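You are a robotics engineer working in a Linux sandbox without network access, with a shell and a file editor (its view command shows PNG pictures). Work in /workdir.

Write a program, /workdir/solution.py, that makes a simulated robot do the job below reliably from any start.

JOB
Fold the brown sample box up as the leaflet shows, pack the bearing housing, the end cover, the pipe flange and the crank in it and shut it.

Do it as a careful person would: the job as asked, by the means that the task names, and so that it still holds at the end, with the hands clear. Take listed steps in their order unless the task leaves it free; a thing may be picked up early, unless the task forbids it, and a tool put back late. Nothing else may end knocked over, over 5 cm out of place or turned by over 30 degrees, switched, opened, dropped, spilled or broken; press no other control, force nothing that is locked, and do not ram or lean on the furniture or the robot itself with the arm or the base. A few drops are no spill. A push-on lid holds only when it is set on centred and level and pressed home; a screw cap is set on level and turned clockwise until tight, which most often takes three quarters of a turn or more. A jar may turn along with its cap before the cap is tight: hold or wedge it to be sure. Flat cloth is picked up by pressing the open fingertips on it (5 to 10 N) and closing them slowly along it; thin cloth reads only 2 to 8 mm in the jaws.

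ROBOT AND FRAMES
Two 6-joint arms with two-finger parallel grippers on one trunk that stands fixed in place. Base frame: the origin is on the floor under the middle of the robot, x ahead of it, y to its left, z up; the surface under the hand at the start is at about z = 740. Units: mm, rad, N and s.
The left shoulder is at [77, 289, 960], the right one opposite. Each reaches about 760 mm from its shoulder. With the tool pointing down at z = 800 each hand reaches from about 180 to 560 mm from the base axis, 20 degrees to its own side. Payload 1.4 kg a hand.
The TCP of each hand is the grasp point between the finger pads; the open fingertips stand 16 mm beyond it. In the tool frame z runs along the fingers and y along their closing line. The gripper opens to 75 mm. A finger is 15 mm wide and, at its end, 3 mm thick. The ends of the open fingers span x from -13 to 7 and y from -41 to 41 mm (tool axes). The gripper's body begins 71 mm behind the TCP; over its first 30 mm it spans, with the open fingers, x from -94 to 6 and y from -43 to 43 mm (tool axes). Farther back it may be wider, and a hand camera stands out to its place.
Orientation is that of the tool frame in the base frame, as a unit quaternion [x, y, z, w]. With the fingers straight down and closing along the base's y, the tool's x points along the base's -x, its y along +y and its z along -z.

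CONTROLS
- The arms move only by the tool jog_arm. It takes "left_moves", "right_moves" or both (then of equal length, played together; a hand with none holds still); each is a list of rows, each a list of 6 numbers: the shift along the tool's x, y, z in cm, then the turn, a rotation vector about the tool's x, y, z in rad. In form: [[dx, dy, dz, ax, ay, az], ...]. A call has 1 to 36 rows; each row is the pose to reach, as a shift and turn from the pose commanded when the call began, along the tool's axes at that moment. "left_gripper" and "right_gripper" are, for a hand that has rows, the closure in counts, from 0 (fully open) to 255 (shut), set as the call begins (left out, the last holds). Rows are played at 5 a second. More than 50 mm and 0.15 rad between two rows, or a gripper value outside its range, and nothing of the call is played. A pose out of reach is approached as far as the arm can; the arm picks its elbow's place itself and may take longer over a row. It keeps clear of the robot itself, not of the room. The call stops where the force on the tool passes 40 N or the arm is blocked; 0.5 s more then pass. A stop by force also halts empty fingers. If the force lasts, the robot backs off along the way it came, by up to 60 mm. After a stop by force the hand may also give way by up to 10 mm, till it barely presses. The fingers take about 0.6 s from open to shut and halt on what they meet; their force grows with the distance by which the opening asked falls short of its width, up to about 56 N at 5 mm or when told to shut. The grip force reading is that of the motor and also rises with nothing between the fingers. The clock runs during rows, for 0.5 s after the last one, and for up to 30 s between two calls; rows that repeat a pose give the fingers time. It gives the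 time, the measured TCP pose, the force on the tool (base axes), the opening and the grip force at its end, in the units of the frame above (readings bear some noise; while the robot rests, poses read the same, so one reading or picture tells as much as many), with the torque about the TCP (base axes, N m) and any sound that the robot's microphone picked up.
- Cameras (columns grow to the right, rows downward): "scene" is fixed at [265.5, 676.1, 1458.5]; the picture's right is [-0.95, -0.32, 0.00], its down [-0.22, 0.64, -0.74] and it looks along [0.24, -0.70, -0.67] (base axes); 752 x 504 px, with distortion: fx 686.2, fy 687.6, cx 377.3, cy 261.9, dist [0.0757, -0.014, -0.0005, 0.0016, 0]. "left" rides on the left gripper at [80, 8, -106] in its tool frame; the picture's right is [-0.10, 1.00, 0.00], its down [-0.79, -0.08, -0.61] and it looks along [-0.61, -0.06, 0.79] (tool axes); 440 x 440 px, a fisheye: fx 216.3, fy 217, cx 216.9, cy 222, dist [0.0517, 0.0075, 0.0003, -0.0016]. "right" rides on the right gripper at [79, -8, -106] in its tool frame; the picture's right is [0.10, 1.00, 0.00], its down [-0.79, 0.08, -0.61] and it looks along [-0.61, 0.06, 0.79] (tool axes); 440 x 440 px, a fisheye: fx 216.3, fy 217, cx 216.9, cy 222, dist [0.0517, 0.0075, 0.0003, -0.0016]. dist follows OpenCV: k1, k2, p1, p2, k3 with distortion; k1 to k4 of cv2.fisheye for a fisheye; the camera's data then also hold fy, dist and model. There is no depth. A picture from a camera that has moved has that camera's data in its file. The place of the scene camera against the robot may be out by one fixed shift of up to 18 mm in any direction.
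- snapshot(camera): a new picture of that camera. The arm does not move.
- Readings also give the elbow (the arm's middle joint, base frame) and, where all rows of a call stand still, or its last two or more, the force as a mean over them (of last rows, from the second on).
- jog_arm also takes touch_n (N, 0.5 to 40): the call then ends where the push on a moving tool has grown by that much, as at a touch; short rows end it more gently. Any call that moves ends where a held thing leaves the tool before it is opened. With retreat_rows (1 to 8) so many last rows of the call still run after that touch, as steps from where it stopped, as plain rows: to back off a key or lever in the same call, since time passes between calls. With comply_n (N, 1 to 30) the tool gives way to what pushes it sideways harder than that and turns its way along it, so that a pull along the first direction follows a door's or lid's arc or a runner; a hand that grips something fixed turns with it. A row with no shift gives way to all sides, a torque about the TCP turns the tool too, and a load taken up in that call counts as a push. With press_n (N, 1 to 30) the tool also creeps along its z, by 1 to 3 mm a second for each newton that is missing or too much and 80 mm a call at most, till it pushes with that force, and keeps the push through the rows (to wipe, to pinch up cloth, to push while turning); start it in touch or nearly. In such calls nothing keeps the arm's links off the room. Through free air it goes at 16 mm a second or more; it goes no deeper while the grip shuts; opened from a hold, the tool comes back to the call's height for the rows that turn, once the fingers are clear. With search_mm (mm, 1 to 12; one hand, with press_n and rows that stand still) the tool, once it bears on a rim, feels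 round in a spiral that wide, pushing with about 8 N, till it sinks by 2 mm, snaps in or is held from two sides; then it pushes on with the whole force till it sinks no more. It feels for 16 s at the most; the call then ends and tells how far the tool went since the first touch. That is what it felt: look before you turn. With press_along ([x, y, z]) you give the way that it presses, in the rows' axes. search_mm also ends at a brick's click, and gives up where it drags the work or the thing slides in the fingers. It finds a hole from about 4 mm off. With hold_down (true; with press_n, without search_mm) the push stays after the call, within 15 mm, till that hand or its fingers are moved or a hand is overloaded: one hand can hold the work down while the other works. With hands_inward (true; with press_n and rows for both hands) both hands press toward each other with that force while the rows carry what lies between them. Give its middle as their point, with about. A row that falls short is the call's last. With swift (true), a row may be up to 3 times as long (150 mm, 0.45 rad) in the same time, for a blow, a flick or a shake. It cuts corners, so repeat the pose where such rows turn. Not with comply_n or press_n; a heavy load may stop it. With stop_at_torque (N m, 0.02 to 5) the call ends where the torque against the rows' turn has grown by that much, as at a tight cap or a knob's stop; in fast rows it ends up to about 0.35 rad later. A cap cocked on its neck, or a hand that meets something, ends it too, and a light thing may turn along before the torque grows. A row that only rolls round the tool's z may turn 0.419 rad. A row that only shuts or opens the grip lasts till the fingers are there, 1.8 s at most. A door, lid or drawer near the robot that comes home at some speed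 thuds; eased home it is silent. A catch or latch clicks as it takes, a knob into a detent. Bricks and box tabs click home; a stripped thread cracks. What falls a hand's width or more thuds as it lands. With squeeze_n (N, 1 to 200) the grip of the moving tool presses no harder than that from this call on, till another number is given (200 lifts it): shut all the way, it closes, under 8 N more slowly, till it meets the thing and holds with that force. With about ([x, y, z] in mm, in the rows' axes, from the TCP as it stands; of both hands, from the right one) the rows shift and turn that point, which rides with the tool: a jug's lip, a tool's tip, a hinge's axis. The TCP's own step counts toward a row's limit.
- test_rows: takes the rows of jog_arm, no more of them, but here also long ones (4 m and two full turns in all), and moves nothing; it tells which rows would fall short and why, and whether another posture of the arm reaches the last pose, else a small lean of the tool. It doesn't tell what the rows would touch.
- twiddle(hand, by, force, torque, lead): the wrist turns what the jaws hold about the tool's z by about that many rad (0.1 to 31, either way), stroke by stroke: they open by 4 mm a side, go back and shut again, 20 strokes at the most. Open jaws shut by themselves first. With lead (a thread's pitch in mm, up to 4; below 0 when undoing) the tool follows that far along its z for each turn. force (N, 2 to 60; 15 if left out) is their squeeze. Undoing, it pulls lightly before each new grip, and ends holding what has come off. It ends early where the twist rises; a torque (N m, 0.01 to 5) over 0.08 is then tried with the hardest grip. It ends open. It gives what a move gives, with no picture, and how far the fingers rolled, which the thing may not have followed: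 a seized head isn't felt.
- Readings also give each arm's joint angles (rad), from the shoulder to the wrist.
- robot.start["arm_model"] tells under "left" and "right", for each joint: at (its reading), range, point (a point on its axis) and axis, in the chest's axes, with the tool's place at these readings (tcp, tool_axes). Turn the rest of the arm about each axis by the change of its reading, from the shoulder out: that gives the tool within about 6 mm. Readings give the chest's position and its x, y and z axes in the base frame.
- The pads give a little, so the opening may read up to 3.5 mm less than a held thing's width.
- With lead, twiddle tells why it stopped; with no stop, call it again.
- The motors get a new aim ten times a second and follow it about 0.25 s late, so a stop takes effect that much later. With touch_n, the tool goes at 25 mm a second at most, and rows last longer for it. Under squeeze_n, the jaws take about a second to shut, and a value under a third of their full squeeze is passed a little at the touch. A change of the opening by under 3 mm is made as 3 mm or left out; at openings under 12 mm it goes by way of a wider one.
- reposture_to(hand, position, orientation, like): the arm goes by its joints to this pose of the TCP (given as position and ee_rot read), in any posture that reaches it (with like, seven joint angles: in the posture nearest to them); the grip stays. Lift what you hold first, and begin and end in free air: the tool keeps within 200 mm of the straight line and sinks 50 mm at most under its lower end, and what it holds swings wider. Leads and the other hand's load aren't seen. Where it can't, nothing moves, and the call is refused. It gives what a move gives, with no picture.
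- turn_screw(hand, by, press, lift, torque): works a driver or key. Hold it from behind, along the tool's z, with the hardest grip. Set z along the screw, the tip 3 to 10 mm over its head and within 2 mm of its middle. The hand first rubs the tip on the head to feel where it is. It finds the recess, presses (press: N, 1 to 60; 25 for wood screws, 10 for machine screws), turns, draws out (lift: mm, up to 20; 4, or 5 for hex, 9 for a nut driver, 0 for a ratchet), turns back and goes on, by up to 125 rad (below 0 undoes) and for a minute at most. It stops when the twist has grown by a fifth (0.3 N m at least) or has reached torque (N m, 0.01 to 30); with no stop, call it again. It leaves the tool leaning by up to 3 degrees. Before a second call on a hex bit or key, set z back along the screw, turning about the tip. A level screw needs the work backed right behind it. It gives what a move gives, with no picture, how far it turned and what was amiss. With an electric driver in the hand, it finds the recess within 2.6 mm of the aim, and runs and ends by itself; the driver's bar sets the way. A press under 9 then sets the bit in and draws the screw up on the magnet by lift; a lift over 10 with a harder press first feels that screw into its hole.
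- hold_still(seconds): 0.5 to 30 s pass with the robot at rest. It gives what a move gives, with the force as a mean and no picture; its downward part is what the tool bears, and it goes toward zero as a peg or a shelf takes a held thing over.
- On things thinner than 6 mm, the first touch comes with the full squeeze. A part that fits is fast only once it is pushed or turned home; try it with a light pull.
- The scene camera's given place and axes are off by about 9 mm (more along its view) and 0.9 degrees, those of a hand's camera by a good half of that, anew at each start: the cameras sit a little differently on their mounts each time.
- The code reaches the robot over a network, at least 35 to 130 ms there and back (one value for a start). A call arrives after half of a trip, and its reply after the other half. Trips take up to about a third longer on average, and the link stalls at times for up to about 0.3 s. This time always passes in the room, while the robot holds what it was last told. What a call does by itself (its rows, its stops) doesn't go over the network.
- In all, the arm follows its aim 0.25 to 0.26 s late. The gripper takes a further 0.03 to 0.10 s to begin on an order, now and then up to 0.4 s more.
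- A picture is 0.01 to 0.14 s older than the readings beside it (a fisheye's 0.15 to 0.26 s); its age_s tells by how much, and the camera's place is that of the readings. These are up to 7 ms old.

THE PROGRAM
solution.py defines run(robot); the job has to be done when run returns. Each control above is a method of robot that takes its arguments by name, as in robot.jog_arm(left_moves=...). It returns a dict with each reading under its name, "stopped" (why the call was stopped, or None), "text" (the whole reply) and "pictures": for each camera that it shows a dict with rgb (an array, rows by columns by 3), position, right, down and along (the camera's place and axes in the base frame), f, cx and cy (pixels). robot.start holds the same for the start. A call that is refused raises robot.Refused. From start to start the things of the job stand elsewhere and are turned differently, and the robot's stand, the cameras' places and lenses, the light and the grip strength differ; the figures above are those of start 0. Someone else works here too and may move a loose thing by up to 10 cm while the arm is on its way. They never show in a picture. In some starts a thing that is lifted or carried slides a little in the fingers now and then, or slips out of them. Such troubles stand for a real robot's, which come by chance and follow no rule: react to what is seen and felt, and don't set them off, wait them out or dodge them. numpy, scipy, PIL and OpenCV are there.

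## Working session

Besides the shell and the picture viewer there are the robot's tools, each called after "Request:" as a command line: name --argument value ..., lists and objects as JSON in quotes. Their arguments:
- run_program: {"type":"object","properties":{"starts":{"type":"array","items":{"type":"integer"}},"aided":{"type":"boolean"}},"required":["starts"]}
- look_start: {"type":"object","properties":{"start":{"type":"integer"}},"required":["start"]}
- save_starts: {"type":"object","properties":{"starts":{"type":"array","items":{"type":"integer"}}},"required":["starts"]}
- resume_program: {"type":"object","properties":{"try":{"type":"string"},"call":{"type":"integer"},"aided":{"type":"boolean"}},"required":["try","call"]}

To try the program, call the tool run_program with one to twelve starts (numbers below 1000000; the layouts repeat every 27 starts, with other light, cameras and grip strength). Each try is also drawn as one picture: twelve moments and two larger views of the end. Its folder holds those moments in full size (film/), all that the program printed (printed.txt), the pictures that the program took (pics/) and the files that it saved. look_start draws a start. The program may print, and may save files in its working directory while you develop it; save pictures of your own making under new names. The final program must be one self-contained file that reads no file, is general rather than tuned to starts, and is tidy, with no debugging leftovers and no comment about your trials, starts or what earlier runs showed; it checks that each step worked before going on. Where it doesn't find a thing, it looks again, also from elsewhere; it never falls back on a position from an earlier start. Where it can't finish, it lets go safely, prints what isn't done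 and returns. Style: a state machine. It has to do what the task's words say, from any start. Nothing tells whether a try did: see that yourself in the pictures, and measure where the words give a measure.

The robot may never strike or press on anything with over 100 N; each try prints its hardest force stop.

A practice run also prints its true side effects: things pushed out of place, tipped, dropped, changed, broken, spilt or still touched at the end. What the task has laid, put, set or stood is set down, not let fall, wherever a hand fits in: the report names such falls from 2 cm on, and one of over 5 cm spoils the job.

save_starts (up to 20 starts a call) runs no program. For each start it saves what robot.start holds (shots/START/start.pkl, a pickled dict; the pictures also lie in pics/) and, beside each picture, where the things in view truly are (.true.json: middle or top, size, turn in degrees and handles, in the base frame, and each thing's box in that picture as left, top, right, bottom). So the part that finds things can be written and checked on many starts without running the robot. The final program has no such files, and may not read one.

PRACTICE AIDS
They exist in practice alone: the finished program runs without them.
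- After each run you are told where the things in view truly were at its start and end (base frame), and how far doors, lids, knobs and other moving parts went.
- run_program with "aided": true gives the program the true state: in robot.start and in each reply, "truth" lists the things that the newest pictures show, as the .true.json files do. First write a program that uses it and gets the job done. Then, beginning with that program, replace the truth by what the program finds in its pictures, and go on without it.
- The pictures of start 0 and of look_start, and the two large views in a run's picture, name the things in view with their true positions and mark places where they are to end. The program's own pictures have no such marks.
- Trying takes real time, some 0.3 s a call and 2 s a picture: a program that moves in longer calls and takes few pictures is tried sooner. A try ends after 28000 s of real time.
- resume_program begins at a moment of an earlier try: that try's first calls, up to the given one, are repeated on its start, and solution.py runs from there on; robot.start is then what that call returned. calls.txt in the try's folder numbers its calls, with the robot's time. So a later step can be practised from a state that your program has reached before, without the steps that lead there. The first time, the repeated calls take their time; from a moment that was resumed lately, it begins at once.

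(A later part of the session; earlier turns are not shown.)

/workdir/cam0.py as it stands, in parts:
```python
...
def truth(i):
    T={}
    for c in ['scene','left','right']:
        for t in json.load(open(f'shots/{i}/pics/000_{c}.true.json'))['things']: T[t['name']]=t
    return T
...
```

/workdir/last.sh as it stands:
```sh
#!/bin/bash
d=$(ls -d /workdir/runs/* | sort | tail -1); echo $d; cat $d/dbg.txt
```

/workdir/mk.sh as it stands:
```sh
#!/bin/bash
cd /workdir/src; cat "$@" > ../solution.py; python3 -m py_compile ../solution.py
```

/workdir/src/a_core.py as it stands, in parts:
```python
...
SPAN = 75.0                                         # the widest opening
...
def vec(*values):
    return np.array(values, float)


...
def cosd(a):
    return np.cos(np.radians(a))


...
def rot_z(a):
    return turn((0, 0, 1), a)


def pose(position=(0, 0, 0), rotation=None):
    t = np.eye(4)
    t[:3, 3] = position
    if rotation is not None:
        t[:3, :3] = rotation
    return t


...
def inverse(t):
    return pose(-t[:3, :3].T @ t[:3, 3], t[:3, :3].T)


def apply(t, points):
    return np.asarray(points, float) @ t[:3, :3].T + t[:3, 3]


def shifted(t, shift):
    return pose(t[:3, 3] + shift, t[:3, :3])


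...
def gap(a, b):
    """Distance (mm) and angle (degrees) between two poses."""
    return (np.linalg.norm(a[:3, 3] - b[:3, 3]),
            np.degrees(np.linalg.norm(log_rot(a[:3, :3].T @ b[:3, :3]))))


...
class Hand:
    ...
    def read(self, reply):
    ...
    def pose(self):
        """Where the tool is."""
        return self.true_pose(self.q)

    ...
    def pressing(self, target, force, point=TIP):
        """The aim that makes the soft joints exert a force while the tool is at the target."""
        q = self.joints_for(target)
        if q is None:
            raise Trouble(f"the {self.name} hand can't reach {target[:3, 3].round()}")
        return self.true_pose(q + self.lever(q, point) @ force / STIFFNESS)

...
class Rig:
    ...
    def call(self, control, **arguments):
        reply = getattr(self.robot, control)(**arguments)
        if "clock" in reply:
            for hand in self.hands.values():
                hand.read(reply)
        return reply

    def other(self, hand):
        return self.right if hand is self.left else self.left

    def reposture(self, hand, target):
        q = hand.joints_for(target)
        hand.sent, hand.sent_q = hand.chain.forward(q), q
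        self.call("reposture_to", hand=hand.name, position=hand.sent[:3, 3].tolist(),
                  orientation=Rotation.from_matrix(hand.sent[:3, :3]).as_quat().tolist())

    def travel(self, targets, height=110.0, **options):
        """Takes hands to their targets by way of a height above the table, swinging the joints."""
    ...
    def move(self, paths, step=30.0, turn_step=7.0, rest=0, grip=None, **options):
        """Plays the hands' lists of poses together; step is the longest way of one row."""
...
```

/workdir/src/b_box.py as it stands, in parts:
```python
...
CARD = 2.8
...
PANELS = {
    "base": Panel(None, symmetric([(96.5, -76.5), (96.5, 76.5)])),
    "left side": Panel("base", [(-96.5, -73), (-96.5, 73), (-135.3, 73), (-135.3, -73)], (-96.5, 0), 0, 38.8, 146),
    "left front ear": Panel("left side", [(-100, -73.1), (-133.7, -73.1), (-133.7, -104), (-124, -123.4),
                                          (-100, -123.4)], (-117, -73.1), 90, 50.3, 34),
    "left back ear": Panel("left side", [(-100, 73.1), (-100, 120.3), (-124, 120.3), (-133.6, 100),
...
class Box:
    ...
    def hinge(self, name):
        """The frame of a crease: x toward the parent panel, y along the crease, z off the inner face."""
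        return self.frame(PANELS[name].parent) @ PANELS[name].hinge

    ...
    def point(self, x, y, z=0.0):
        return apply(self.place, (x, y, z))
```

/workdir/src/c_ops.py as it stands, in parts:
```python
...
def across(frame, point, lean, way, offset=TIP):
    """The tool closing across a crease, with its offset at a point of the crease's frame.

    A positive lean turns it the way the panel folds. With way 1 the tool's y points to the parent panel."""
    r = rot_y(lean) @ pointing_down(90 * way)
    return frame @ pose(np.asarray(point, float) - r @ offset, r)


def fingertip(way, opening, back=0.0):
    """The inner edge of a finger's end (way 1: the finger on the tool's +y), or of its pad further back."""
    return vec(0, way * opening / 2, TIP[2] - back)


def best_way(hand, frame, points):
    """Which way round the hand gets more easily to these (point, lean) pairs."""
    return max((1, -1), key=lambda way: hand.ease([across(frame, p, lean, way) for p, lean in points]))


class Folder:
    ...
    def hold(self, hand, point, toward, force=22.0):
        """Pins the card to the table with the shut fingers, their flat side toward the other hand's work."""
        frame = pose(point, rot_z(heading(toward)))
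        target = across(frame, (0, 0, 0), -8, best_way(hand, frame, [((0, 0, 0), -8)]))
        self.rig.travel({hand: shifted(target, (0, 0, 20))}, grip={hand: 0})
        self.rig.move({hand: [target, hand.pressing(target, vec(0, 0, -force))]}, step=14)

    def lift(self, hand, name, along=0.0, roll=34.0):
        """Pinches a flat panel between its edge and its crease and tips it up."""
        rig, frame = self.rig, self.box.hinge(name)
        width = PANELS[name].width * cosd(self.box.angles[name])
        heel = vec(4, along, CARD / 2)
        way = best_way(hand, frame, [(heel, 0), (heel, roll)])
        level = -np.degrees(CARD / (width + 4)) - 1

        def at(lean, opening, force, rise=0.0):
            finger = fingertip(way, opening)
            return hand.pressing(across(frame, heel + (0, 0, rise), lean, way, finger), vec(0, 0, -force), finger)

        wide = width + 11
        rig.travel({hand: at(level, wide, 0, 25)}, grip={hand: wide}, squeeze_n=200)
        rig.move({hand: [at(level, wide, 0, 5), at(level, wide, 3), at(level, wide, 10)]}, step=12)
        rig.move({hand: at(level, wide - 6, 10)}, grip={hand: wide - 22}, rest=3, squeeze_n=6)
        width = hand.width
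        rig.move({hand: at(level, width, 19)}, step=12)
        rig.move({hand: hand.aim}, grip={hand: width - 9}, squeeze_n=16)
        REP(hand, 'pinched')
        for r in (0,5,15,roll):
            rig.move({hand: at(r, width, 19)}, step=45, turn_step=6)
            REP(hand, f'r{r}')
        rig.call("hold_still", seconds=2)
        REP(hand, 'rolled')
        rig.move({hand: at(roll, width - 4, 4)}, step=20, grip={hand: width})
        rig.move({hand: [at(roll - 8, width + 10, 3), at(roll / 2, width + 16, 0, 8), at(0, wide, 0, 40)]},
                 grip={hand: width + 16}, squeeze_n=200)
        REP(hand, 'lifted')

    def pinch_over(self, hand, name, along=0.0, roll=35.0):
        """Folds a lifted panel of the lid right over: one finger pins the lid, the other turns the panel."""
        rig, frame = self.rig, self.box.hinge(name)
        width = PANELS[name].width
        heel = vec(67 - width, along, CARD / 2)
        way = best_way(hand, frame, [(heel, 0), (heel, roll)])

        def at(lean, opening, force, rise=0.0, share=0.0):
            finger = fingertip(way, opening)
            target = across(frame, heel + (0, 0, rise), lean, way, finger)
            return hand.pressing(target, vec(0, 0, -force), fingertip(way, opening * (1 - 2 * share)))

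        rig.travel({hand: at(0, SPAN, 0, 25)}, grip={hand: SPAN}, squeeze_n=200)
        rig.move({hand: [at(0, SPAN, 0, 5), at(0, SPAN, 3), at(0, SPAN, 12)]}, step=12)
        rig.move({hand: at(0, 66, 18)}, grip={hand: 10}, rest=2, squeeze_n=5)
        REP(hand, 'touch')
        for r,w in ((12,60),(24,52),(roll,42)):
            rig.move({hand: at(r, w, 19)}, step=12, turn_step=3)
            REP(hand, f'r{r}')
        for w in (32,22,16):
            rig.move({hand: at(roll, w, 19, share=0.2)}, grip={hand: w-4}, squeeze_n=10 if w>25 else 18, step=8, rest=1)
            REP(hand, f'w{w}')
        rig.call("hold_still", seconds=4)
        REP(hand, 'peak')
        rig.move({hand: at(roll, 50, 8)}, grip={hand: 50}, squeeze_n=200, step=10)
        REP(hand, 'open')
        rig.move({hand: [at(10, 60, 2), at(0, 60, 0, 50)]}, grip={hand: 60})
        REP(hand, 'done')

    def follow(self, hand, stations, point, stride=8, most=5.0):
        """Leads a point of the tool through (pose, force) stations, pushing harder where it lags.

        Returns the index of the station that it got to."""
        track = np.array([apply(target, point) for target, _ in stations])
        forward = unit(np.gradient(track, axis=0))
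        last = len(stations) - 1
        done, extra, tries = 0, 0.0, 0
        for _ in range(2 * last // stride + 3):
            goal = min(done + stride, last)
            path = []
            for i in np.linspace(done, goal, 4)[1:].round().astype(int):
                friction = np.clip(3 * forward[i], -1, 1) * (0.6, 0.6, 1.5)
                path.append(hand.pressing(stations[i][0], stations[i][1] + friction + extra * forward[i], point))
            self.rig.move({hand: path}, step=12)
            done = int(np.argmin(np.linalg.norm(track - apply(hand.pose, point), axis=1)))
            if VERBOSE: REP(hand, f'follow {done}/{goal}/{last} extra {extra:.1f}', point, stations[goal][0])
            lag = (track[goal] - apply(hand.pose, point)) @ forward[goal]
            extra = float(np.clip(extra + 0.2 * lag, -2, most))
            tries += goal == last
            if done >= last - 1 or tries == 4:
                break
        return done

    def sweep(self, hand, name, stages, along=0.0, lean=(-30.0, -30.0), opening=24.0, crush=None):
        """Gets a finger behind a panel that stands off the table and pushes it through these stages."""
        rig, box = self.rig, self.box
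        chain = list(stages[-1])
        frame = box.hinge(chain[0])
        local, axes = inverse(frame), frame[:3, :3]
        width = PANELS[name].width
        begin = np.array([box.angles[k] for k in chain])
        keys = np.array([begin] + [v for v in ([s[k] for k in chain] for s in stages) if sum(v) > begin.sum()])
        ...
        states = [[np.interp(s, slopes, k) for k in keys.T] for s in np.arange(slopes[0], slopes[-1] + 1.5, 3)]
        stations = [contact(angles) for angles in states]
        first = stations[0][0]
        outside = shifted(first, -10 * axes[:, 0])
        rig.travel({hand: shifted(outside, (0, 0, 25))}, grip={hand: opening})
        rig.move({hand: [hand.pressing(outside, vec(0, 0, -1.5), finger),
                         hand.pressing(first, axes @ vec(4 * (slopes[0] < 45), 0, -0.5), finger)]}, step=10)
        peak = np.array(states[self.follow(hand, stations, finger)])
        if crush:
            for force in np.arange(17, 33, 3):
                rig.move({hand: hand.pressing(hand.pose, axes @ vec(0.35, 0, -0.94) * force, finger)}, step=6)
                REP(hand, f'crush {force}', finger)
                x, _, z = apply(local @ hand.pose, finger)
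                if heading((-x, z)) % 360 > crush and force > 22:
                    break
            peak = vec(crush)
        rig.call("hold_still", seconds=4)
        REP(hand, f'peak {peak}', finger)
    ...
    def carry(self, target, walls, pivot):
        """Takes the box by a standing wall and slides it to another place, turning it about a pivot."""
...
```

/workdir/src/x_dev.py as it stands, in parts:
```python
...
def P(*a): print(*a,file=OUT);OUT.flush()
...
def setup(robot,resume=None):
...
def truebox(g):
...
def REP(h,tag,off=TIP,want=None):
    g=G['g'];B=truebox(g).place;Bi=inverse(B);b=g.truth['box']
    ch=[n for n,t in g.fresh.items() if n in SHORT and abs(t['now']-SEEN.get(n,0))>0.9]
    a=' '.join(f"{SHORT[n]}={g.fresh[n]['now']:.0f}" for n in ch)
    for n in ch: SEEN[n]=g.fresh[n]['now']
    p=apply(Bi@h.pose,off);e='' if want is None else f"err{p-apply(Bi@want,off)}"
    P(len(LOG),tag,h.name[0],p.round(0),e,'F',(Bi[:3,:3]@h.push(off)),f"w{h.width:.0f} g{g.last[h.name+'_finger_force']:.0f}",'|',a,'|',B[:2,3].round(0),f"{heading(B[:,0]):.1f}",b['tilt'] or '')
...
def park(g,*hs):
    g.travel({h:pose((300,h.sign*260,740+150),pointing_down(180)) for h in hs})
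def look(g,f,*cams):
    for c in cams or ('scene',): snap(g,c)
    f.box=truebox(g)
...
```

View /workdir/v/a.png

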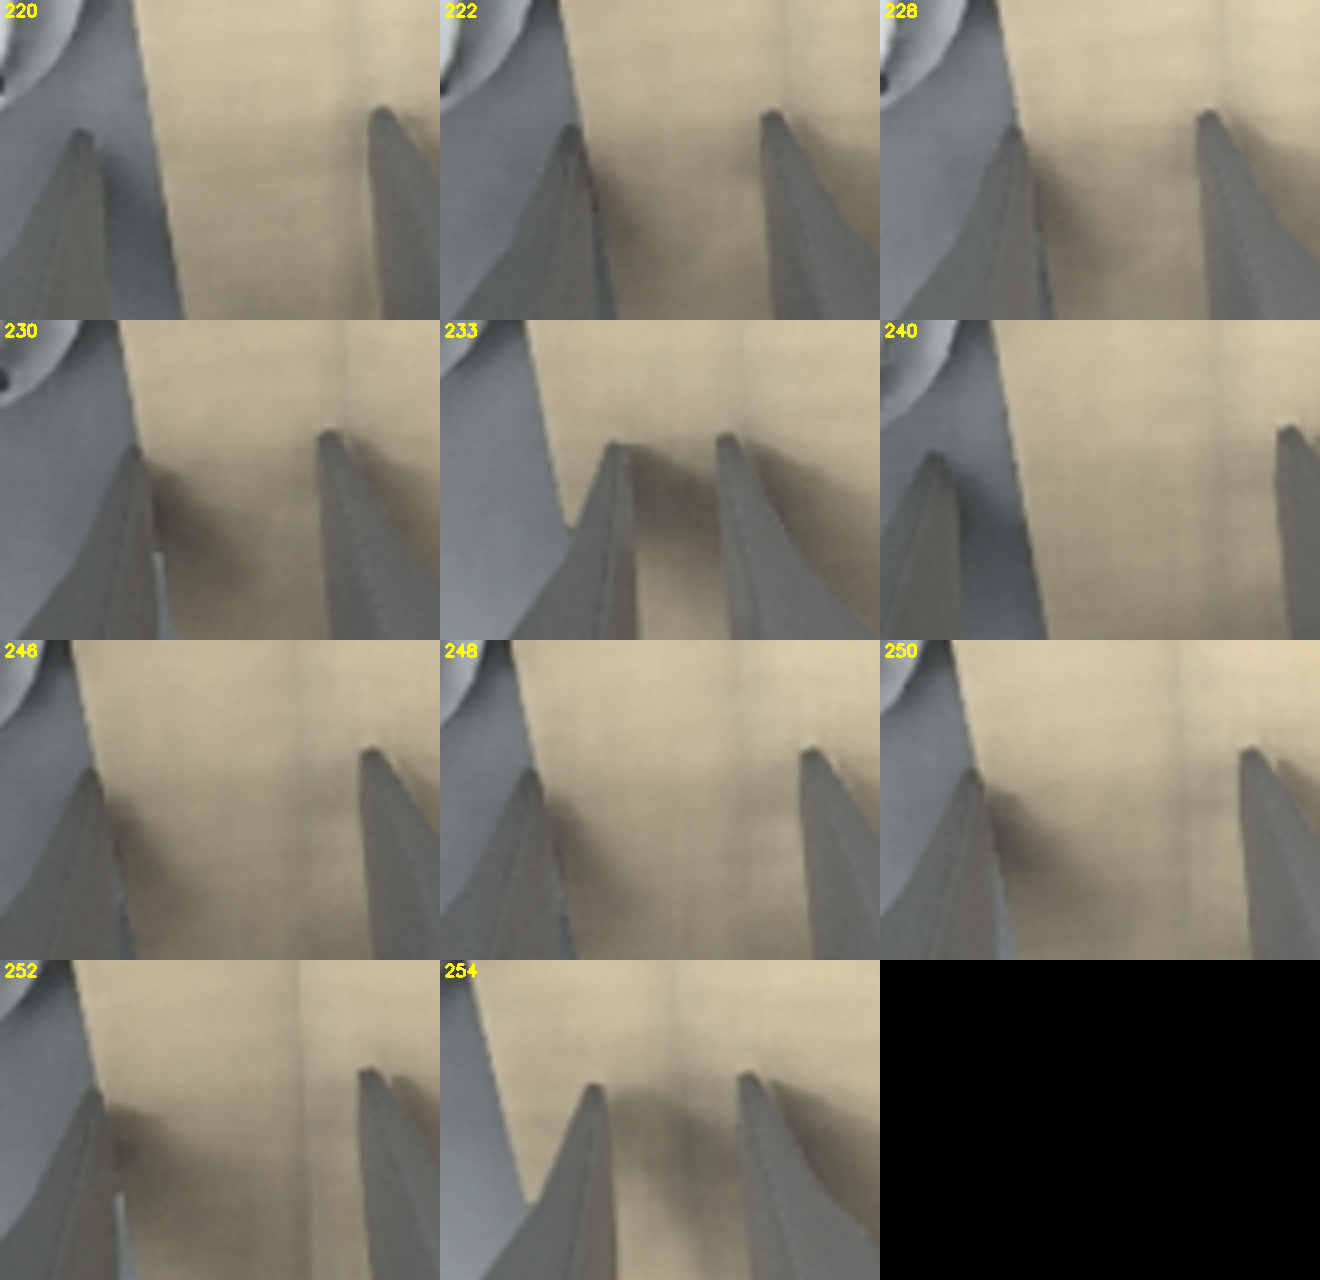

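```bash
cd /workdir && cat > src/e1.py <<'E'
def trial(f,hand,name,along,S,level,press,inside=12,pre=14,top=16):
    rig, frame = f.rig, f.box.hinge(name);g=rig
    width = PANELS[name].width*cosd(f.box.angles[name])
    heel = vec(inside, along, CARD / 2)
    way = best_way(hand, frame, [(heel, 0), (heel, 30)])
    def at(lean, opening, force, rise=0.0):
        finger = fingertip(way, opening)
        return hand.pressing(across(frame, heel + (0, 0, rise), lean, way, finger), vec(0, 0, -force), finger)
    A=[f"a0={f.box.angles[name]:.0f}"]
    def rep(t):
        fr=inverse(truebox(g).hinge(name))@hand.pose
        A.append(f"{t}: a{apply(fr,fingertip(way,hand.width))[0]:.0f} w{hand.width:.1f} g{g.last[hand.name+'_finger_force']:.0f} {g.truth[name]['now']:.0f}deg")
    wide = width + 8+inside
    rig.move({hand: at(level, wide, 0, 25)}, grip={hand: wide}, squeeze_n=200)
    rig.move({hand: [at(level, wide, 0, 4), at(level, wide, 2), at(level, wide, pre)]}, step=10)
    rig.move({hand: at(level, wide - 8, pre)}, grip={hand: 10}, squeeze_n=8,rest=2);rep('touch')
    w=hand.width
    rig.move({hand: at(level, w, press)}, step=12)
    rig.move({hand: hand.aim}, squeeze_n=S,rest=2);rep('sq')
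    rig.move({hand: at(top, w, press)}, step=45, turn_step=6);rep('roll')
    rig.call('hold_still',seconds=1);rep('hold')
    P(name,'S',S,'lev',level,'press',press,' | '.join(A))
    rig.move({hand: [at(5, w, 6),at(0, wide, 0, 25)]}, grip={hand: wide}, squeeze_n=200)
    look(g,f)
    if f.box.angles[name]>3:
        t=across(f.box.hinge(name),(-width+5,along,1.4),0,way)
        rig.move({hand:[shifted(t,(0,0,30))]},grip={hand:0});rig.move({hand:[t,hand.pressing(t,vec(0,0,-8))]},step=12);rig.call('hold_still',seconds=3)
        rig.move({hand:[shifted(t,(0,0,30))]});look(g,f)
def experiment(robot):
    g=setup(robot,(30,171));L,R=g.left,g.right
    g.reposture(L,shifted(L.pose,(0,0,40)));f=Folder(g,None);park(g,L,R);look(g,f,'scene','left')
    for n,al in (('left wing',-5),('flap',-20)):
        fr=f.box.hinge(n);g.travel({L:across(fr,(-15,al,40),0,best_way(L,fr,[((4,al,0),0),((4,al,0),30)]))})
        for S,lev,press in ((12,-5,22),(18,-5,24),(24,-5,28),(18,-3,24),(18,-7,24),(14,-7,20)):
            try: trial(f,L,n,al,S,lev,press,top=12)
            except Trouble as e: P(n,S,lev,press,e);g.move({L:shifted(L.pose,(0,0,30))},grip={L:60},squeeze_n=200);look(g,f)
E
./mk.sh a_core.py b_box.py c_ops.py x_dev.py e1.py
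```

```text
(no output)
```

Request:
resume_program --try "030_start3" --call 171 --aided true

```text
start 3: the program ran to its end; ended at 534 s after 174 calls; force stops 0; side effects: none; picture: runs/037_start3/film.png
truly, at the start (base frame, mm): brown sample box middle [411.0, -25.0, 741.0], turned -83.0 degrees; bearing housing middle [277.0, 190.0, 751.0], turned -87.0 degrees; brown sample box inside top [413.0, -25.0, 743.0], turned -83.0 degrees; end cover middle [433.0, 278.0, 751.0], turned 3.0 degrees; pipe flange middle [459.0, -294.0, 752.0], turned -11.0 degrees; crank middle [296.0, -242.0, 751.0], turned 163.0 degrees; brown sample box right front ear middle [330.0, -153.0, 741.0], turned to 0.0 degrees (shut 90.0, open 0.0); brown sample box wall top middle [293.0, -40.0, 741.0], turned to 0.0 degrees (shut 90.0, open 0.0); brown sample box inner wall middle [271.0, -43.0, 741.0], turned to 0.0 degrees (shut 90.0, open 0.0); brown sample box front wall middle [316.0, -38.0, 741.0], turned to -0.0 degrees (shut 90.0, open 0.0); brown sample box right side middle [426.0, -140.0, 741.0], turned to 0.0 degrees (shut 90.0, open 0.0); brown sample box left front ear middle [299.0, 77.0, 741.0], turned to 0.0 degrees (shut 90.0, open 0.0); brown sample box left side middle [396.0, 90.0, 741.0], turned to 0.0 degrees (shut 90.0, open 0.0); brown sample box right back ear middle [521.0, -127.0, 741.0], turned to 0.0 degrees (shut 90.0, open 0.0); brown sample box back wall middle [507.0, -12.0, 741.0], turned to -0.0 degrees (shut 90.0, open 0.0); brown sample box left back ear middle [491.0, 102.0, 741.0], turned to 0.0 degrees (shut 90.0, open 0.0)
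truly, at the end (base frame, mm): brown sample box middle [386.0, -39.0, 742.0], turned -1.0 degrees; bearing housing middle [244.0, 187.0, 751.0], turned -100.0 degrees; brown sample box inside top [386.0, -37.0, 743.0], turned -1.0 degrees; end cover middle [433.0, 279.0, 751.0], turned 2.0 degrees; pipe flange middle [459.0, -294.0, 752.0], turned -11.0 degrees; crank middle [296.0, -242.0, 751.0], turned 163.0 degrees; brown sample box lid flap middle [391.0, 235.0, 743.0], turned to 5.9 degrees (shut 90.0, open 0.0); brown sample box lid middle [390.0, 149.0, 741.0], turned to 0.0 degrees (shut 90.0, open 0.0); brown sample box left lid wing middle [283.0, 153.0, 744.0], turned to 9.2 degrees (shut 90.0, open 0.0); brown sample box right lid wing middle [496.0, 149.0, 742.0], turned to 0.3 degrees (shut 90.0, open 0.0); brown sample box back wall middle [388.0, 58.0, 742.0], turned to -0.0 degrees (shut 90.0, open 0.0); brown sample box wall top middle [385.0, -112.0, 781.0], turned to 81.9 degrees (shut 90.0, open 0.0); brown sample box front wall middle [385.0, -115.0, 761.0], turned to 89.3 degrees (shut 90.0, open 0.0); brown sample box inner wall middle [385.0, -108.0, 762.0], turned to 96.9 degrees (shut 90.0, open 0.0); brown sample box left back ear middle [314.0, 37.0, 761.0], turned to 88.2 degrees (shut 90.0, open 0.0); brown sample box right back ear middle [462.0, 37.0, 761.0], turned to 79.0 degrees (shut 90.0, open 0.0)
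truly, parts that move: brown sample box right front ear turns from 90 (shut) to 0 (open) degrees: 0 at the start, 0 to 0 on the way, 0 at the end; brown sample box wall top turns from 90 (shut) to 0 (open) degrees: 0 at the start, 0 to 81.9 on the way, 81.9 at the end; brown sample box inner wall turns from 90 (shut) to 0 (open) degrees: 0 at the start, 0 to 97 on the way, 96.9 at the end; brown sample box front wall turns from 90 (shut) to 0 (open) degrees: -0 at the start, -0 to 89.3 on the way, 89.3 at the end; brown sample box right side turns from 90 (shut) to 0 (open) degrees: 0 at the start, 0 to 90 on the way, 90 at the end; brown sample box left front ear turns from 90 (shut) to 0 (open) degrees: 0 at the start, 0 to 89.5 on the way, 89.5 at the end; brown sample box left side turns from 90 (shut) to 0 (open) degrees: 0 at the start, 0 to 90.4 on the way, 90.4 at the end; brown sample box right back ear turns from 90 (shut) to 0 (open) degrees: 0 at the start, 0 to 79.2 on the way, 79 at the end
```

```bash
cd /workdir && ./last.sh
```

```text
/workdir/runs/037_start3
left wing S 12 lev -5 press 22 a0=0 | touch: a3 w35.9 g0 0deg | sq: a2 w34.9 g10 0deg | roll: a3 w33.8 g13 19deg | hold: a3 w33.7 g12 19deg
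left wing S 18 lev -5 press 24 a0=4 | touch: a4 w35.2 g1 4deg | sq: a2 w33.8 g15 5deg | roll: a4 w33.0 g14 25deg | hold: a4 w33.0 g14 24deg
left wing S 24 lev -5 press 28 a0=7 | touch: a3 w34.2 g10 7deg | sq: a2 w33.8 g20 8deg | roll: a-2 w27.7 g25 20deg | hold: a-2 w27.7 g24 20deg
left wing S 18 lev -3 press 24 a0=7 | touch: a6 w37.6 g8 8deg | sq: a6 w37.6 g15 8deg | roll: a8 w36.6 g15 26deg | hold: a6 w36.0 g14 26deg
left wing S 18 lev -7 press 24 a0=8 | touch: a-2 w34.9 g1 8deg | sq: a-4 w28.2 g16 8deg | roll: a-2 w28.1 g14 24deg | hold: a-2 w28.1 g14 24deg
left wing S 14 lev -7 press 20 a0=8 | touch: a-1 w34.9 g0 8deg | sq: a-2 w28.7 g16 8deg | roll: a-0 w28.2 g13 27deg | hold: a-1 w28.2 g13 27deg
flap S 12 lev -5 press 22 a0=0 | touch: a6 w38.2 g10 1deg | sq: a6 w38.1 g9 1deg | roll: a8 w37.1 g12 20deg | hold: a8 w37.1 g13 20deg
flap S 18 lev -5 press 24 a0=5 | touch: a5 w38.9 g4 5deg | sq: a6 w37.6 g15 5deg | roll: a8 w36.6 g16 23deg | hold: a8 w36.4 g15 23deg
flap S 24 lev -5 press 28 a0=6 | touch: a7 w38.6 g9 6deg | sq: a3 w35.0 g22 8deg | roll: a-1 w27.5 g26 20deg | hold: a-2 w27.4 g26 20deg
flap S 18 lev -3 press 24 a0=5 | touch: a9 w41.0 g5 6deg | sq: a8 w40.6 g16 6deg | roll: a10 w39.6 g14 24deg | hold: a10 w38.9 g15 24deg
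flap S 18 lev -7 press 24 a0=6 | touch: a0 w37.7 g3 6deg | sq: a-0 w32.0 g18 6deg | roll: a2 w31.3 g14 22deg | hold: a1 w29.9 g13 22deg
flap S 14 lev -7 press 20 a0=6 | touch: a0 w33.8 g7 6deg | sq: a3 w33.7 g14 6deg | roll: a4 w33.0 g11 23deg | hold: a4 w33.0 g10 23deg
```

```bash
cd /workdir && python3 - <<'E'
s=open('src/c_ops.py').read()
a=s.index("    def pinch_over(");b=s.index("    def follow(")
s=s[:a]+'''    def pinch_over(self, hand, name, along=0.0, roll=35.0):
        """Folds a panel of the lid right over: one finger pins the lid, the other turns the panel."""
        rig, frame = self.rig, self.box.hinge(name)
        width = PANELS[name].width
        heel = vec(68 - width, along, CARD / 2)
        way = best_way(hand, frame, [(heel, 0), (heel, roll)])

        def at(lean, opening, force, rise=0.0, share=0.0):
            finger = fingertip(way, opening)
            target = across(frame, heel + (0, 0, rise), lean, way, finger)
            return hand.pressing(target, vec(0, 0, -force), fingertip(way, opening * (1 - 2 * share)))

        def rep(t):
            REP(hand, t+f' a={apply(inverse(truebox(rig).hinge(name))@hand.pose,fingertip(way,hand.width))[0]:.0f}')
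        level = -4
        rig.travel({hand: at(level, SPAN, 0, 25)}, grip={hand: SPAN}, squeeze_n=200)
        rig.move({hand: [at(level, SPAN, 0, 4), at(level, SPAN, 2), at(level, SPAN, 16)]}, step=10)
        rig.move({hand: at(level, 68, 16)}, grip={hand: 40}, rest=2, squeeze_n=8)
        rep('touch')
        rig.move({hand: at(level, hand.width, 24)}, step=12)
        rig.move({hand: hand.aim}, squeeze_n=12, rest=2)
        rep('sq')
        for r,w in ((10,63),(22,55),(roll,42)):
            rig.move({hand: at(r, w, 24)}, step=20, turn_step=4)
            rep(f'r{r}')
        for w in (32,22,16):
            rig.move({hand: at(roll, w, 22, share=0.2)}, grip={hand: w-4}, squeeze_n=12 if w>25 else 18, step=8, rest=1)
            rep(f'w{w}')
        rig.call("hold_still", seconds=4)
        rep('peak')
        rig.move({hand: at(roll, 50, 8)}, grip={hand: 50}, squeeze_n=200, step=10)
        rep('open')
        rig.move({hand: [at(10, 60, 2), at(0, 60, 0, 50)]}, grip={hand: 60})
        REP(hand, 'done')

'''+s[b:]
open('src/c_ops.py','w').write(s)
E
cat > src/e1.py <<'E'
VERBOSE=True
def experiment(robot):
    g=setup(robot,(30,171));L,R=g.left,g.right
    g.reposture(L,shifted(L.pose,(0,0,40)));f=Folder(g,None);park(g,L,R);look(g,f,'scene','left')
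    for n,al in (('flap',-20),('left wing',-5),('right wing',0)):
        f.pinch_over(L,n,al);park(g,L);look(g,f,'scene','left')
E
./mk.sh a_core.py b_box.py c_ops.py x_dev.py e1.py
```

```text
(no output)
```

Request:
resume_program --try "030_start3" --call 171 --aided true

```text
start 3: the program ran to its end; ended at 373 s after 46 calls; force stops 0; side effects: sb lid is still touched; picture: runs/038_start3/film.png
truly, at the start (base frame, mm): brown sample box middle [411.0, -25.0, 741.0], turned -83.0 degrees; bearing housing middle [277.0, 190.0, 751.0], turned -87.0 degrees; brown sample box inside top [413.0, -25.0, 743.0], turned -83.0 degrees; end cover middle [433.0, 278.0, 751.0], turned 3.0 degrees; pipe flange middle [459.0, -294.0, 752.0], turned -11.0 degrees; crank middle [296.0, -242.0, 751.0], turned 163.0 degrees; brown sample box right front ear middle [330.0, -153.0, 741.0], turned to 0.0 degrees (shut 90.0, open 0.0); brown sample box wall top middle [293.0, -40.0, 741.0], turned to 0.0 degrees (shut 90.0, open 0.0); brown sample box inner wall middle [271.0, -43.0, 741.0], turned to 0.0 degrees (shut 90.0, open 0.0); brown sample box front wall middle [316.0, -38.0, 741.0], turned to -0.0 degrees (shut 90.0, open 0.0); brown sample box right side middle [426.0, -140.0, 741.0], turned to 0.0 degrees (shut 90.0, open 0.0); brown sample box left front ear middle [299.0, 77.0, 741.0], turned to 0.0 degrees (shut 90.0, open 0.0); brown sample box left side middle [396.0, 90.0, 741.0], turned to 0.0 degrees (shut 90.0, open 0.0); brown sample box right back ear middle [521.0, -127.0, 741.0], turned to 0.0 degrees (shut 90.0, open 0.0); brown sample box back wall middle [507.0, -12.0, 741.0], turned to -0.0 degrees (shut 90.0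, open 0.0); brown sample box left back ear middle [491.0, 102.0, 741.0], turned to 0.0 degrees (shut 90.0, open 0.0)
truly, at the end (base frame, mm): brown sample box middle [402.0, -43.0, 742.0], turned -2.0 degrees; bearing housing middle [260.0, 188.0, 751.0], turned -98.0 degrees; brown sample box inside top [402.0, -42.0, 743.0], turned -2.0 degrees; end cover middle [433.0, 278.0, 751.0], turned 3.0 degrees; pipe flange middle [459.0, -294.0, 752.0], turned -11.0 degrees; crank middle [296.0, -242.0, 751.0], turned 163.0 degrees; brown sample box right lid wing middle [515.0, 142.0, 743.0], turned to 6.1 degrees (shut 90.0, open 0.0); brown sample box lid middle [409.0, 144.0, 741.0], turned to 0.1 degrees (shut 90.0, open 0.0); brown sample box lid flap middle [412.0, 230.0, 743.0], turned to 5.7 degrees (shut 90.0, open 0.0); brown sample box right back ear middle [479.0, 31.0, 761.0], turned to 79.1 degrees (shut 90.0, open 0.0); brown sample box back wall middle [405.0, 53.0, 742.0], turned to -0.1 degrees (shut 90.0, open 0.0); brown sample box left lid wing middle [302.0, 150.0, 742.0], turned to 0.6 degrees (shut 90.0, open 0.0); brown sample box left back ear middle [331.0, 33.0, 761.0], turned to 88.3 degrees (shut 90.0, open 0.0); brown sample box right side middle [498.0, -47.0, 761.0], turned to 90.0 degrees (shut 90.0, open 0.0); brown sample box wall top middle [399.0, -117.0, 781.0], turned to 81.9 degrees (shut 90.0, open 0.0); brown sample box front wall middle [399.0, -120.0, 761.0], turned to 89.3 degrees (shut 90.0, open 0.0)
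truly, parts that move: brown sample box right front ear turns from 90 (shut) to 0 (open) degrees: 0 at the start, 0 to 0 on the way, 0 at the end; brown sample box wall top turns from 90 (shut) to 0 (open) degrees: 0 at the start, 0 to 81.9 on the way, 81.9 at the end; brown sample box inner wall turns from 90 (shut) to 0 (open) degrees: 0 at the start, 0 to 97 on the way, 96.9 at the end; brown sample box front wall turns from 90 (shut) to 0 (open) degrees: -0 at the start, -0 to 89.3 on the way, 89.3 at the end; brown sample box right side turns from 90 (shut) to 0 (open) degrees: 0 at the start, 0 to 90 on the way, 90 at the end; brown sample box left front ear turns from 90 (shut) to 0 (open) degrees: 0 at the start, 0 to 89.5 on the way, 89.5 at the end; brown sample box left side turns from 90 (shut) to 0 (open) degrees: 0 at the start, 0 to 90.4 on the way, 90.4 at the end; brown sample box right back ear turns from 90 (shut) to 0 (open) degrees: 0 at the start, 0 to 79.2 on the way, 79.1 at the end
```

```bash
cd /workdir && ./last.sh
```

```text
/workdir/runs/038_start3
178 touch a=30 l [-21. 261.  -1.]  F [ -0.3   1.3 -15.8] w63 g6 | LB=88 T=82 RB=79 F=89 I=97 | [403. -44.] -2.6 
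180 sq a=31 l [-21. 259.  -3.]  F [ -0.3   2.5 -22.8] w63 g15 |  | [403. -44.] -2.6 
181 r10 a=30 l [-21. 249.   3.]  F [  0.    3.  -20.5] w42 g0 | FL=6 | [404. -42.] -2.2 
182 r22 a=34 l [-20. 244.   7.]  F [  0.1   1.7 -20.1] w41 g0 |  | [404. -42.] -2.2 
183 r35.0 a=35 l [-22. 240.  10.]  F [  0.2  -0.4 -20.1] w40 g0 |  | [404. -42.] -2.2 
184 w32 a=35 l [-21. 235.   7.]  F [  0.2  -0.9 -19.1] w27 g0 |  | [404. -42.] -2.2 
185 w22 a=35 l [-21. 232.   4.]  F [  0.1  -1.3 -18.7] w19 g0 |  | [404. -42.] -2.2 
186 w16 a=35 l [-21. 228.   2.]  F [  0.1  -1.3 -18.9] w10 g0 |  | [404. -42.] -2.2 
187 peak a=35 l [-21. 228.   2.]  F [  0.1  -1.3 -18.9] w10 g0 |  | [404. -42.] -2.2 
188 open a=32 l [-20. 246.  17.]  F [-0.5 -1.4 -7.1] w50 g0 |  | [404. -42.] -2.2 
189 done l [-20. 249.  51.]  F [-0.2 -0.1  1.1] w60 g0 |  | [404. -43.] -2.2 
195 touch a=29 l [-94. 191.  -0.]  F [ -1.3   0.5 -17.1] w61 g5 | LS=90 | [402. -43.] -2.0 
197 sq a=27 l [-95. 193.  -2.]  F [ -2.3   0.4 -24.5] w60 g9 | LW=1 | [402. -43.] -2.0 
198 r10 a=29 l [-85. 192.   4.]  F [ -3.   -0.2 -21.2] w43 g0 |  | [400. -43.] -1.9 
199 r22 a=30 l [-80. 192.   8.]  F [ -1.8  -0.2 -20.8] w39 g0 |  | [400. -43.] -1.9 
200 r35.0 a=31 l [-76. 193.  11.]  F [ -0.1  -0.1 -21.1] w38 g0 |  | [400. -43.] -1.9 
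201 w32 a=30 l [-72. 193.   8.]  F [  0.9  -0.1 -19.1] w26 g0 |  | [400. -43.] -1.9 
202 w22 a=31 l [-68. 193.   5.]  F [  1.1  -0.  -19.3] w17 g0 |  | [399. -43.] -1.9 
203 w16 a=31 l [-65. 193.   3.]  F [  1.2  -0.1 -19.4] w11 g0 |  | [399. -43.] -1.9 
204 peak a=31 l [-65. 193.   3.]  F [  1.2  -0.1 -19.4] w11 g0 |  | [399. -43.] -1.9 
205 open a=30 l [-82. 193.  18.]  F [ 1.5  0.4 -7. ] w50 g0 |  | [399. -43.] -1.9 
206 done l [-81. 193.  52.]  F [ 0.2 -0.1  0.1] w60 g0 |  | [400. -43.] -2.1 
212 touch a=28 l [ 93. 197.  -3.]  F [  1.3  -0.2 -14.2] w59 g7 | RS=90 | [402. -43.] -2.2 
214 sq a=29 l [ 93. 197.  -4.]  F [  1.8  -0.4 -21.2] w58 g15 | RW=2 | [402. -43.] -2.2 
215 r10 a=29 l [ 90. 197.   3.]  F [  1.2  -0.2 -19.9] w55 g0 | RW=6 | [402. -43.] -2.2 
216 r22 a=34 l [ 77. 198.   4.]  F [ -0.6  -0.3 -18.3] w41 g0 |  | [402. -43.] -2.2 
Traceback (most recent call last):
  File "solution.py", line 758, in run
    try: experiment(robot)
         ~~~~~~~~~~^^^^^^^
  File "solution.py", line 772, in experiment
    f.pinch_over(L,n,al);park(g,L);look(g,f,'scene','left')
    ~~~~~~~~~~~~^^^^^^^^
  File "solution.py", line 505, in pinch_over
    rig.move({hand: at(r, w, 24)}, step=20, turn_step=4)
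    ~~~~~~~~^^^^^^^^^^^^^^^^^^^^^^^^^^^^^^^^^^^^^^^^^^^^
  File "solution.py", line 319, in move
    self.play({h: r[first:first + 36] for h, r in rows.items()}, options)
    ~~~~~~~~~^^^^^^^^^^^^^^^^^^^^^^^^^^^^^^^^^^^^^^^^^^^^^^^^^^^^^^^^^^^^
  File "solution.py", line 339, in play
    raise Trouble(stop)
<run_path>.Trouble: stopped in row 2 (left hand): the arm was blocked (hand on something outside); the commanded pose is now the measured one
```

```bash
cd /workdir
python3 - <<'E'
s=open('src/c_ops.py').read()
a=s.index("    def lift(");b=s.index("    def follow(")
s=s[:a]+'''    def lift(self, hand, name, along=0.0, roll=32.0):
        """Pinches a flat panel by its edge, the other finger standing beyond the crease, and tips it up."""
        rig, frame = self.rig, self.box.hinge(name)
        width = PANELS[name].width * cosd(self.box.angles[name])
        heel = vec(12, along, CARD / 2)
        way = best_way(hand, frame, [(heel, 0), (heel, roll)])
        level, wide = -4.0, width + 19

        def at(lean, opening, force, rise=0.0):
            finger = fingertip(way, opening)
            return hand.pressing(across(frame, heel + (0, 0, rise), lean, way, finger), vec(0, 0, -force), finger)

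        rig.travel({hand: at(level, wide, 0, 25)}, grip={hand: wide}, squeeze_n=200)
        rig.move({hand: [at(level, wide, 0, 4), at(level, wide, 2), at(level, wide, 14)]}, step=10)
        rig.move({hand: at(level, wide - 8, 14)}, grip={hand: 10}, rest=2, squeeze_n=8)
        heel[0] = 6
        rig.move({hand: at(level, hand.width, 22)}, step=12)
        rig.move({hand: hand.aim}, squeeze_n=13, rest=2)
        pinched = hand.width
        REP(hand, 'pinched')
        rig.move({hand: [at(15, pinched, 21), at(roll, pinched, 19)]}, step=45, turn_step=6)
        rig.call("hold_still", seconds=2)
        held = hand.width > width - 8
        REP(hand, 'rolled')
        rig.move({hand: at(roll - 4, pinched, 5)}, step=20, grip={hand: pinched + 4}, squeeze_n=200)
        rig.move({hand: [at(roll - 10, wide, 3), at(roll / 2, wide, 0, 8), at(0, wide, 0, 40)]}, grip={hand: wide})
        REP(hand, 'lifted')
        return held

'''+s[b:]
s=s.replace('''        if crush:
            inner = fingertip(way, opening)''','''        if crush and ease_out:
            inner = fingertip(way, opening)''').replace("opening=24.0, crush=None)","opening=24.0, crush=None, ease_out=True)")
open('src/c_ops.py','w').write(s)
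E
cat > src/e1.py <<'E'
def goto(g,f,x,y,yaw,walls,pivot=(0,0)):
    t=pose((x,y,740),rot_z(yaw))
    for k in range(4):
        look(g,f);d,a=gap(f.box.place,t);P('goto',d,a)
        if d<12 and a<5: break
        f.carry(t,walls,pivot);park(g,g.left,g.right)
def experiment(robot):
    g=setup(robot,(30,171));L,R=g.left,g.right
    g.reposture(L,shifted(L.pose,(0,0,40)));f=Folder(g,None);park(g,L,R);look(g,f,'scene','left')
    W=('left side','right side','front wall')
    goto(g,f,380,-105,0,W)
    n='flap'
    for k in range(3):
        ok=f.lift(L,n);look(g,f)
        if ok: break
    f.hold(R,f.box.point(0,138,CARD),f.box.place[:3,1])
    f.sweep(L,n,[{n:138}],crush=158,ease_out=False)
    park(g,L,R);look(g,f,'scene','left')
    goto(g,f,530,0,90,W,(0,187))
    for h,n in ((L,'right wing'),(R,'left wing')):
        o=g.other(h)
        for k in range(3):
            ok=f.lift(h,n);look(g,f)
            if ok: break
        f.hold(o,f.box.point(-68*h.sign,190,CARD),f.box.place[:3,0]*h.sign)
        f.sweep(h,n,[{n:138}],crush=158,ease_out=False)
        park(g,L,R);look(g,f,'scene','left','right')
E
./mk.sh a_core.py b_box.py c_ops.py x_dev.py e1.py
```

```text
(no output)
```

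Request:
resume_program --try "030_start3" --call 171 --aided true

```text
start 3: the program ran to its end; ended at 311 s after 9 calls; force stops 0; side effects: sb left side is still touched; picture: runs/039_start3/film.png
truly, at the start (base frame, mm): brown sample box middle [411.0, -25.0, 741.0], turned -83.0 degrees; bearing housing middle [277.0, 190.0, 751.0], turned -87.0 degrees; brown sample box inside top [413.0, -25.0, 743.0], turned -83.0 degrees; end cover middle [433.0, 278.0, 751.0], turned 3.0 degrees; pipe flange middle [459.0, -294.0, 752.0], turned -11.0 degrees; crank middle [296.0, -242.0, 751.0], turned 163.0 degrees; brown sample box right front ear middle [330.0, -153.0, 741.0], turned to 0.0 degrees (shut 90.0, open 0.0); brown sample box wall top middle [293.0, -40.0, 741.0], turned to 0.0 degrees (shut 90.0, open 0.0); brown sample box inner wall middle [271.0, -43.0, 741.0], turned to 0.0 degrees (shut 90.0, open 0.0); brown sample box front wall middle [316.0, -38.0, 741.0], turned to -0.0 degrees (shut 90.0, open 0.0); brown sample box right side middle [426.0, -140.0, 741.0], turned to 0.0 degrees (shut 90.0, open 0.0); brown sample box left front ear middle [299.0, 77.0, 741.0], turned to 0.0 degrees (shut 90.0, open 0.0); brown sample box left side middle [396.0, 90.0, 741.0], turned to 0.0 degrees (shut 90.0, open 0.0); brown sample box right back ear middle [521.0, -127.0, 741.0], turned to 0.0 degrees (shut 90.0, open 0.0); brown sample box back wall middle [507.0, -12.0, 741.0], turned to -0.0 degrees (shut 90.0, open 0.0); brown sample box left back ear middle [491.0, 102.0, 741.0], turned to 0.0 degrees (shut 90.0, open 0.0)
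truly, at the end (base frame, mm): brown sample box middle [397.0, -68.0, 742.0], turned -2.0 degrees; bearing housing middle [261.0, 188.0, 751.0], turned -98.0 degrees; brown sample box inside top [397.0, -66.0, 743.0], turned -2.0 degrees; end cover middle [433.0, 278.0, 751.0], turned 3.0 degrees; pipe flange middle [459.0, -294.0, 752.0], turned -11.0 degrees; crank middle [296.0, -242.0, 751.0], turned 163.0 degrees; brown sample box left side middle [301.0, -64.0, 761.0], turned to 90.5 degrees (shut 90.0, open 0.0); brown sample box left back ear middle [326.0, 9.0, 761.0], turned to 88.4 degrees (shut 90.0, open 0.0); brown sample box inner wall middle [394.0, -137.0, 762.0], turned to 97.0 degrees (shut 90.0, open 0.0); brown sample box wall top middle [394.0, -141.0, 781.0], turned to 81.9 degrees (shut 90.0, open 0.0); brown sample box front wall middle [394.0, -144.0, 761.0], turned to 89.3 degrees (shut 90.0, open 0.0); brown sample box back wall middle [401.0, 28.0, 742.0], turned to -0.0 degrees (shut 90.0, open 0.0); brown sample box right back ear middle [475.0, 7.0, 761.0], turned to 79.2 degrees (shut 90.0, open 0.0); brown sample box left lid wing middle [298.0, 126.0, 742.0], turned to 0.1 degrees (shut 90.0, open 0.0); brown sample box right side middle [493.0, -72.0, 761.0], turned to 90.0 degrees (shut 90.0, open 0.0); brown sample box lid middle [405.0, 119.0, 742.0], turned to 0.0 degrees (shut 90.0, open 0.0)
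truly, parts that move: brown sample box right front ear turns from 90 (shut) to 0 (open) degrees: 0 at the start, 0 to 0 on the way, 0 at the end; brown sample box wall top turns from 90 (shut) to 0 (open) degrees: 0 at the start, 0 to 81.9 on the way, 81.9 at the end; brown sample box inner wall turns from 90 (shut) to 0 (open) degrees: 0 at the start, 0 to 97 on the way, 97 at the end; brown sample box front wall turns from 90 (shut) to 0 (open) degrees: -0 at the start, -0 to 89.3 on the way, 89.3 at the end; brown sample box right side turns from 90 (shut) to 0 (open) degrees: 0 at the start, 0 to 90 on the way, 90 at the end; brown sample box left front ear turns from 90 (shut) to 0 (open) degrees: 0 at the start, 0 to 89.5 on the way, 89.5 at the end; brown sample box left side turns from 90 (shut) to 0 (open) degrees: 0 at the start, 0 to 90.5 on the way, 90.5 at the end; brown sample box right back ear turns from 90 (shut) to 0 (open) degrees: 0 at the start, 0 to 79.2 on the way, 79.2 at the end
```

```bash
cd /workdir && ./last.sh
```

```text
/workdir/runs/039_start3
goto 61.72679023488961 2.0522604280718006
carry left 13
Traceback (most recent call last):
  File "solution.py", line 722, in run
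    try: experiment(robot)
         ~~~~~~~~~~^^^^^^^
  File "solution.py", line 741, in experiment
    goto(g,f,380,-105,0,W)
    ~~~~^^^^^^^^^^^^^^^^^^
  File "solution.py", line 736, in goto
    f.carry(t,walls,pivot);park(g,g.left,g.right)
    ~~~~~~~^^^^^^^^^^^^^^^
  File "solution.py", line 665, in carry
    rig.move({hand: path}, step=20)
    ~~~~~~~~^^^^^^^^^^^^^^^^^^^^^^^
  File "solution.py", line 319, in move
    self.play({h: r[first:first + 36] for h, r in rows.items()}, options)
    ~~~~~~~~~^^^^^^^^^^^^^^^^^^^^^^^^^^^^^^^^^^^^^^^^^^^^^^^^^^^^^^^^^^^^
  File "solution.py", line 339, in play
    raise Trouble(stop)
<run_path>.Trouble: row 5 (row 5: the arm would meet the other arm; short by 6.0 mm and 0.0 rad)
```

```bash
cd /workdir && sed -i 's/pose((300,h.sign\*260,740+150),pointing_down(180))/pose((290,h.sign*400,740+140),pointing_down(180))/' src/x_dev.py && ./mk.sh a_core.py b_box.py c_ops.py x_dev.py e1.py
```

```text
(no output)
```

Request:
resume_program --try "030_start3" --call 171 --aided true

```text
start 3: the program ran to its end; ended at 594 s after 169 calls; force stops 0; side effects: none; picture: runs/040_start3/film.png
truly, at the start (base frame, mm): brown sample box middle [411.0, -25.0, 741.0], turned -83.0 degrees; bearing housing middle [277.0, 190.0, 751.0], turned -87.0 degrees; brown sample box inside top [413.0, -25.0, 743.0], turned -83.0 degrees; end cover middle [433.0, 278.0, 751.0], turned 3.0 degrees; pipe flange middle [459.0, -294.0, 752.0], turned -11.0 degrees; crank middle [296.0, -242.0, 751.0], turned 163.0 degrees; brown sample box right front ear middle [330.0, -153.0, 741.0], turned to 0.0 degrees (shut 90.0, open 0.0); brown sample box wall top middle [293.0, -40.0, 741.0], turned to 0.0 degrees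 (shut 90.0, open 0.0); brown sample box inner wall middle [271.0, -43.0, 741.0], turned to 0.0 degrees (shut 90.0, open 0.0); brown sample box front wall middle [316.0, -38.0, 741.0], turned to -0.0 degrees (shut 90.0, open 0.0); brown sample box right side middle [426.0, -140.0, 741.0], turned to 0.0 degrees (shut 90.0, open 0.0); brown sample box left front ear middle [299.0, 77.0, 741.0], turned to 0.0 degrees (shut 90.0, open 0.0); brown sample box left side middle [396.0, 90.0, 741.0], turned to 0.0 degrees (shut 90.0, open 0.0); brown sample box right back ear middle [521.0, -127.0, 741.0], turned to 0.0 degrees (shut 90.0, open 0.0); brown sample box back wall middle [507.0, -12.0, 741.0], turned to -0.0 degrees (shut 90.0, open 0.0); brown sample box left back ear middle [491.0, 102.0, 741.0], turned to 0.0 degrees (shut 90.0, open 0.0)
truly, at the end (base frame, mm): brown sample box middle [534.0, -9.0, 742.0], turned 83.0 degrees; bearing housing middle [261.0, 188.0, 751.0], turned -98.0 degrees; brown sample box inside top [532.0, -9.0, 743.0], turned 83.0 degrees; end cover middle [433.0, 278.0, 751.0], turned 3.0 degrees; pipe flange middle [459.0, -294.0, 752.0], turned -11.0 degrees; crank middle [296.0, -242.0, 751.0], turned 163.0 degrees; brown sample box right lid wing middle [357.0, 103.0, 756.0], turned to 98.7 degrees (shut 90.0, open 0.0); brown sample box left lid wing middle [334.0, -74.0, 756.0], turned to 102.2 degrees (shut 90.0, open 0.0); brown sample box left back ear middle [451.0, -74.0, 761.0], turned to 88.1 degrees (shut 90.0, open 0.0); brown sample box right back ear middle [466.0, 74.0, 761.0], turned to 78.9 degrees (shut 90.0, open 0.0); brown sample box left side middle [522.0, -105.0, 761.0], turned to 90.3 degrees (shut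 90.0, open 0.0); brown sample box lid flap middle [281.0, 23.0, 756.0], turned to 102.2 degrees (shut 90.0, open 0.0); brown sample box lid middle [348.0, 14.0, 742.0], turned to 0.0 degrees (shut 90.0, open 0.0); brown sample box right side middle [546.0, 86.0, 761.0], turned to 90.0 degrees (shut 90.0, open 0.0); brown sample box back wall middle [438.0, 3.0, 742.0], turned to -0.0 degrees (shut 90.0, open 0.0)
truly, parts that move: brown sample box right front ear turns from 90 (shut) to 0 (open) degrees: 0 at the start, 0 to 0 on the way, 0 at the end; brown sample box wall top turns from 90 (shut) to 0 (open) degrees: 0 at the start, 0 to 81.9 on the way, 81.9 at the end; brown sample box inner wall turns from 90 (shut) to 0 (open) degrees: 0 at the start, 0 to 97 on the way, 96.9 at the end; brown sample box front wall turns from 90 (shut) to 0 (open) degrees: -0 at the start, -0 to 89.3 on the way, 89.3 at the end; brown sample box right side turns from 90 (shut) to 0 (open) degrees: 0 at the start, 0 to 90 on the way, 90 at the end; brown sample box left front ear turns from 90 (shut) to 0 (open) degrees: 0 at the start, 0 to 89.5 on the way, 89.5 at the end; brown sample box left side turns from 90 (shut) to 0 (open) degrees: 0 at the start, 0 to 90.4 on the way, 90.3 at the end; brown sample box right back ear turns from 90 (shut) to 0 (open) degrees: 0 at the start, 0 to 79.2 on the way, 78.9 at the end
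```

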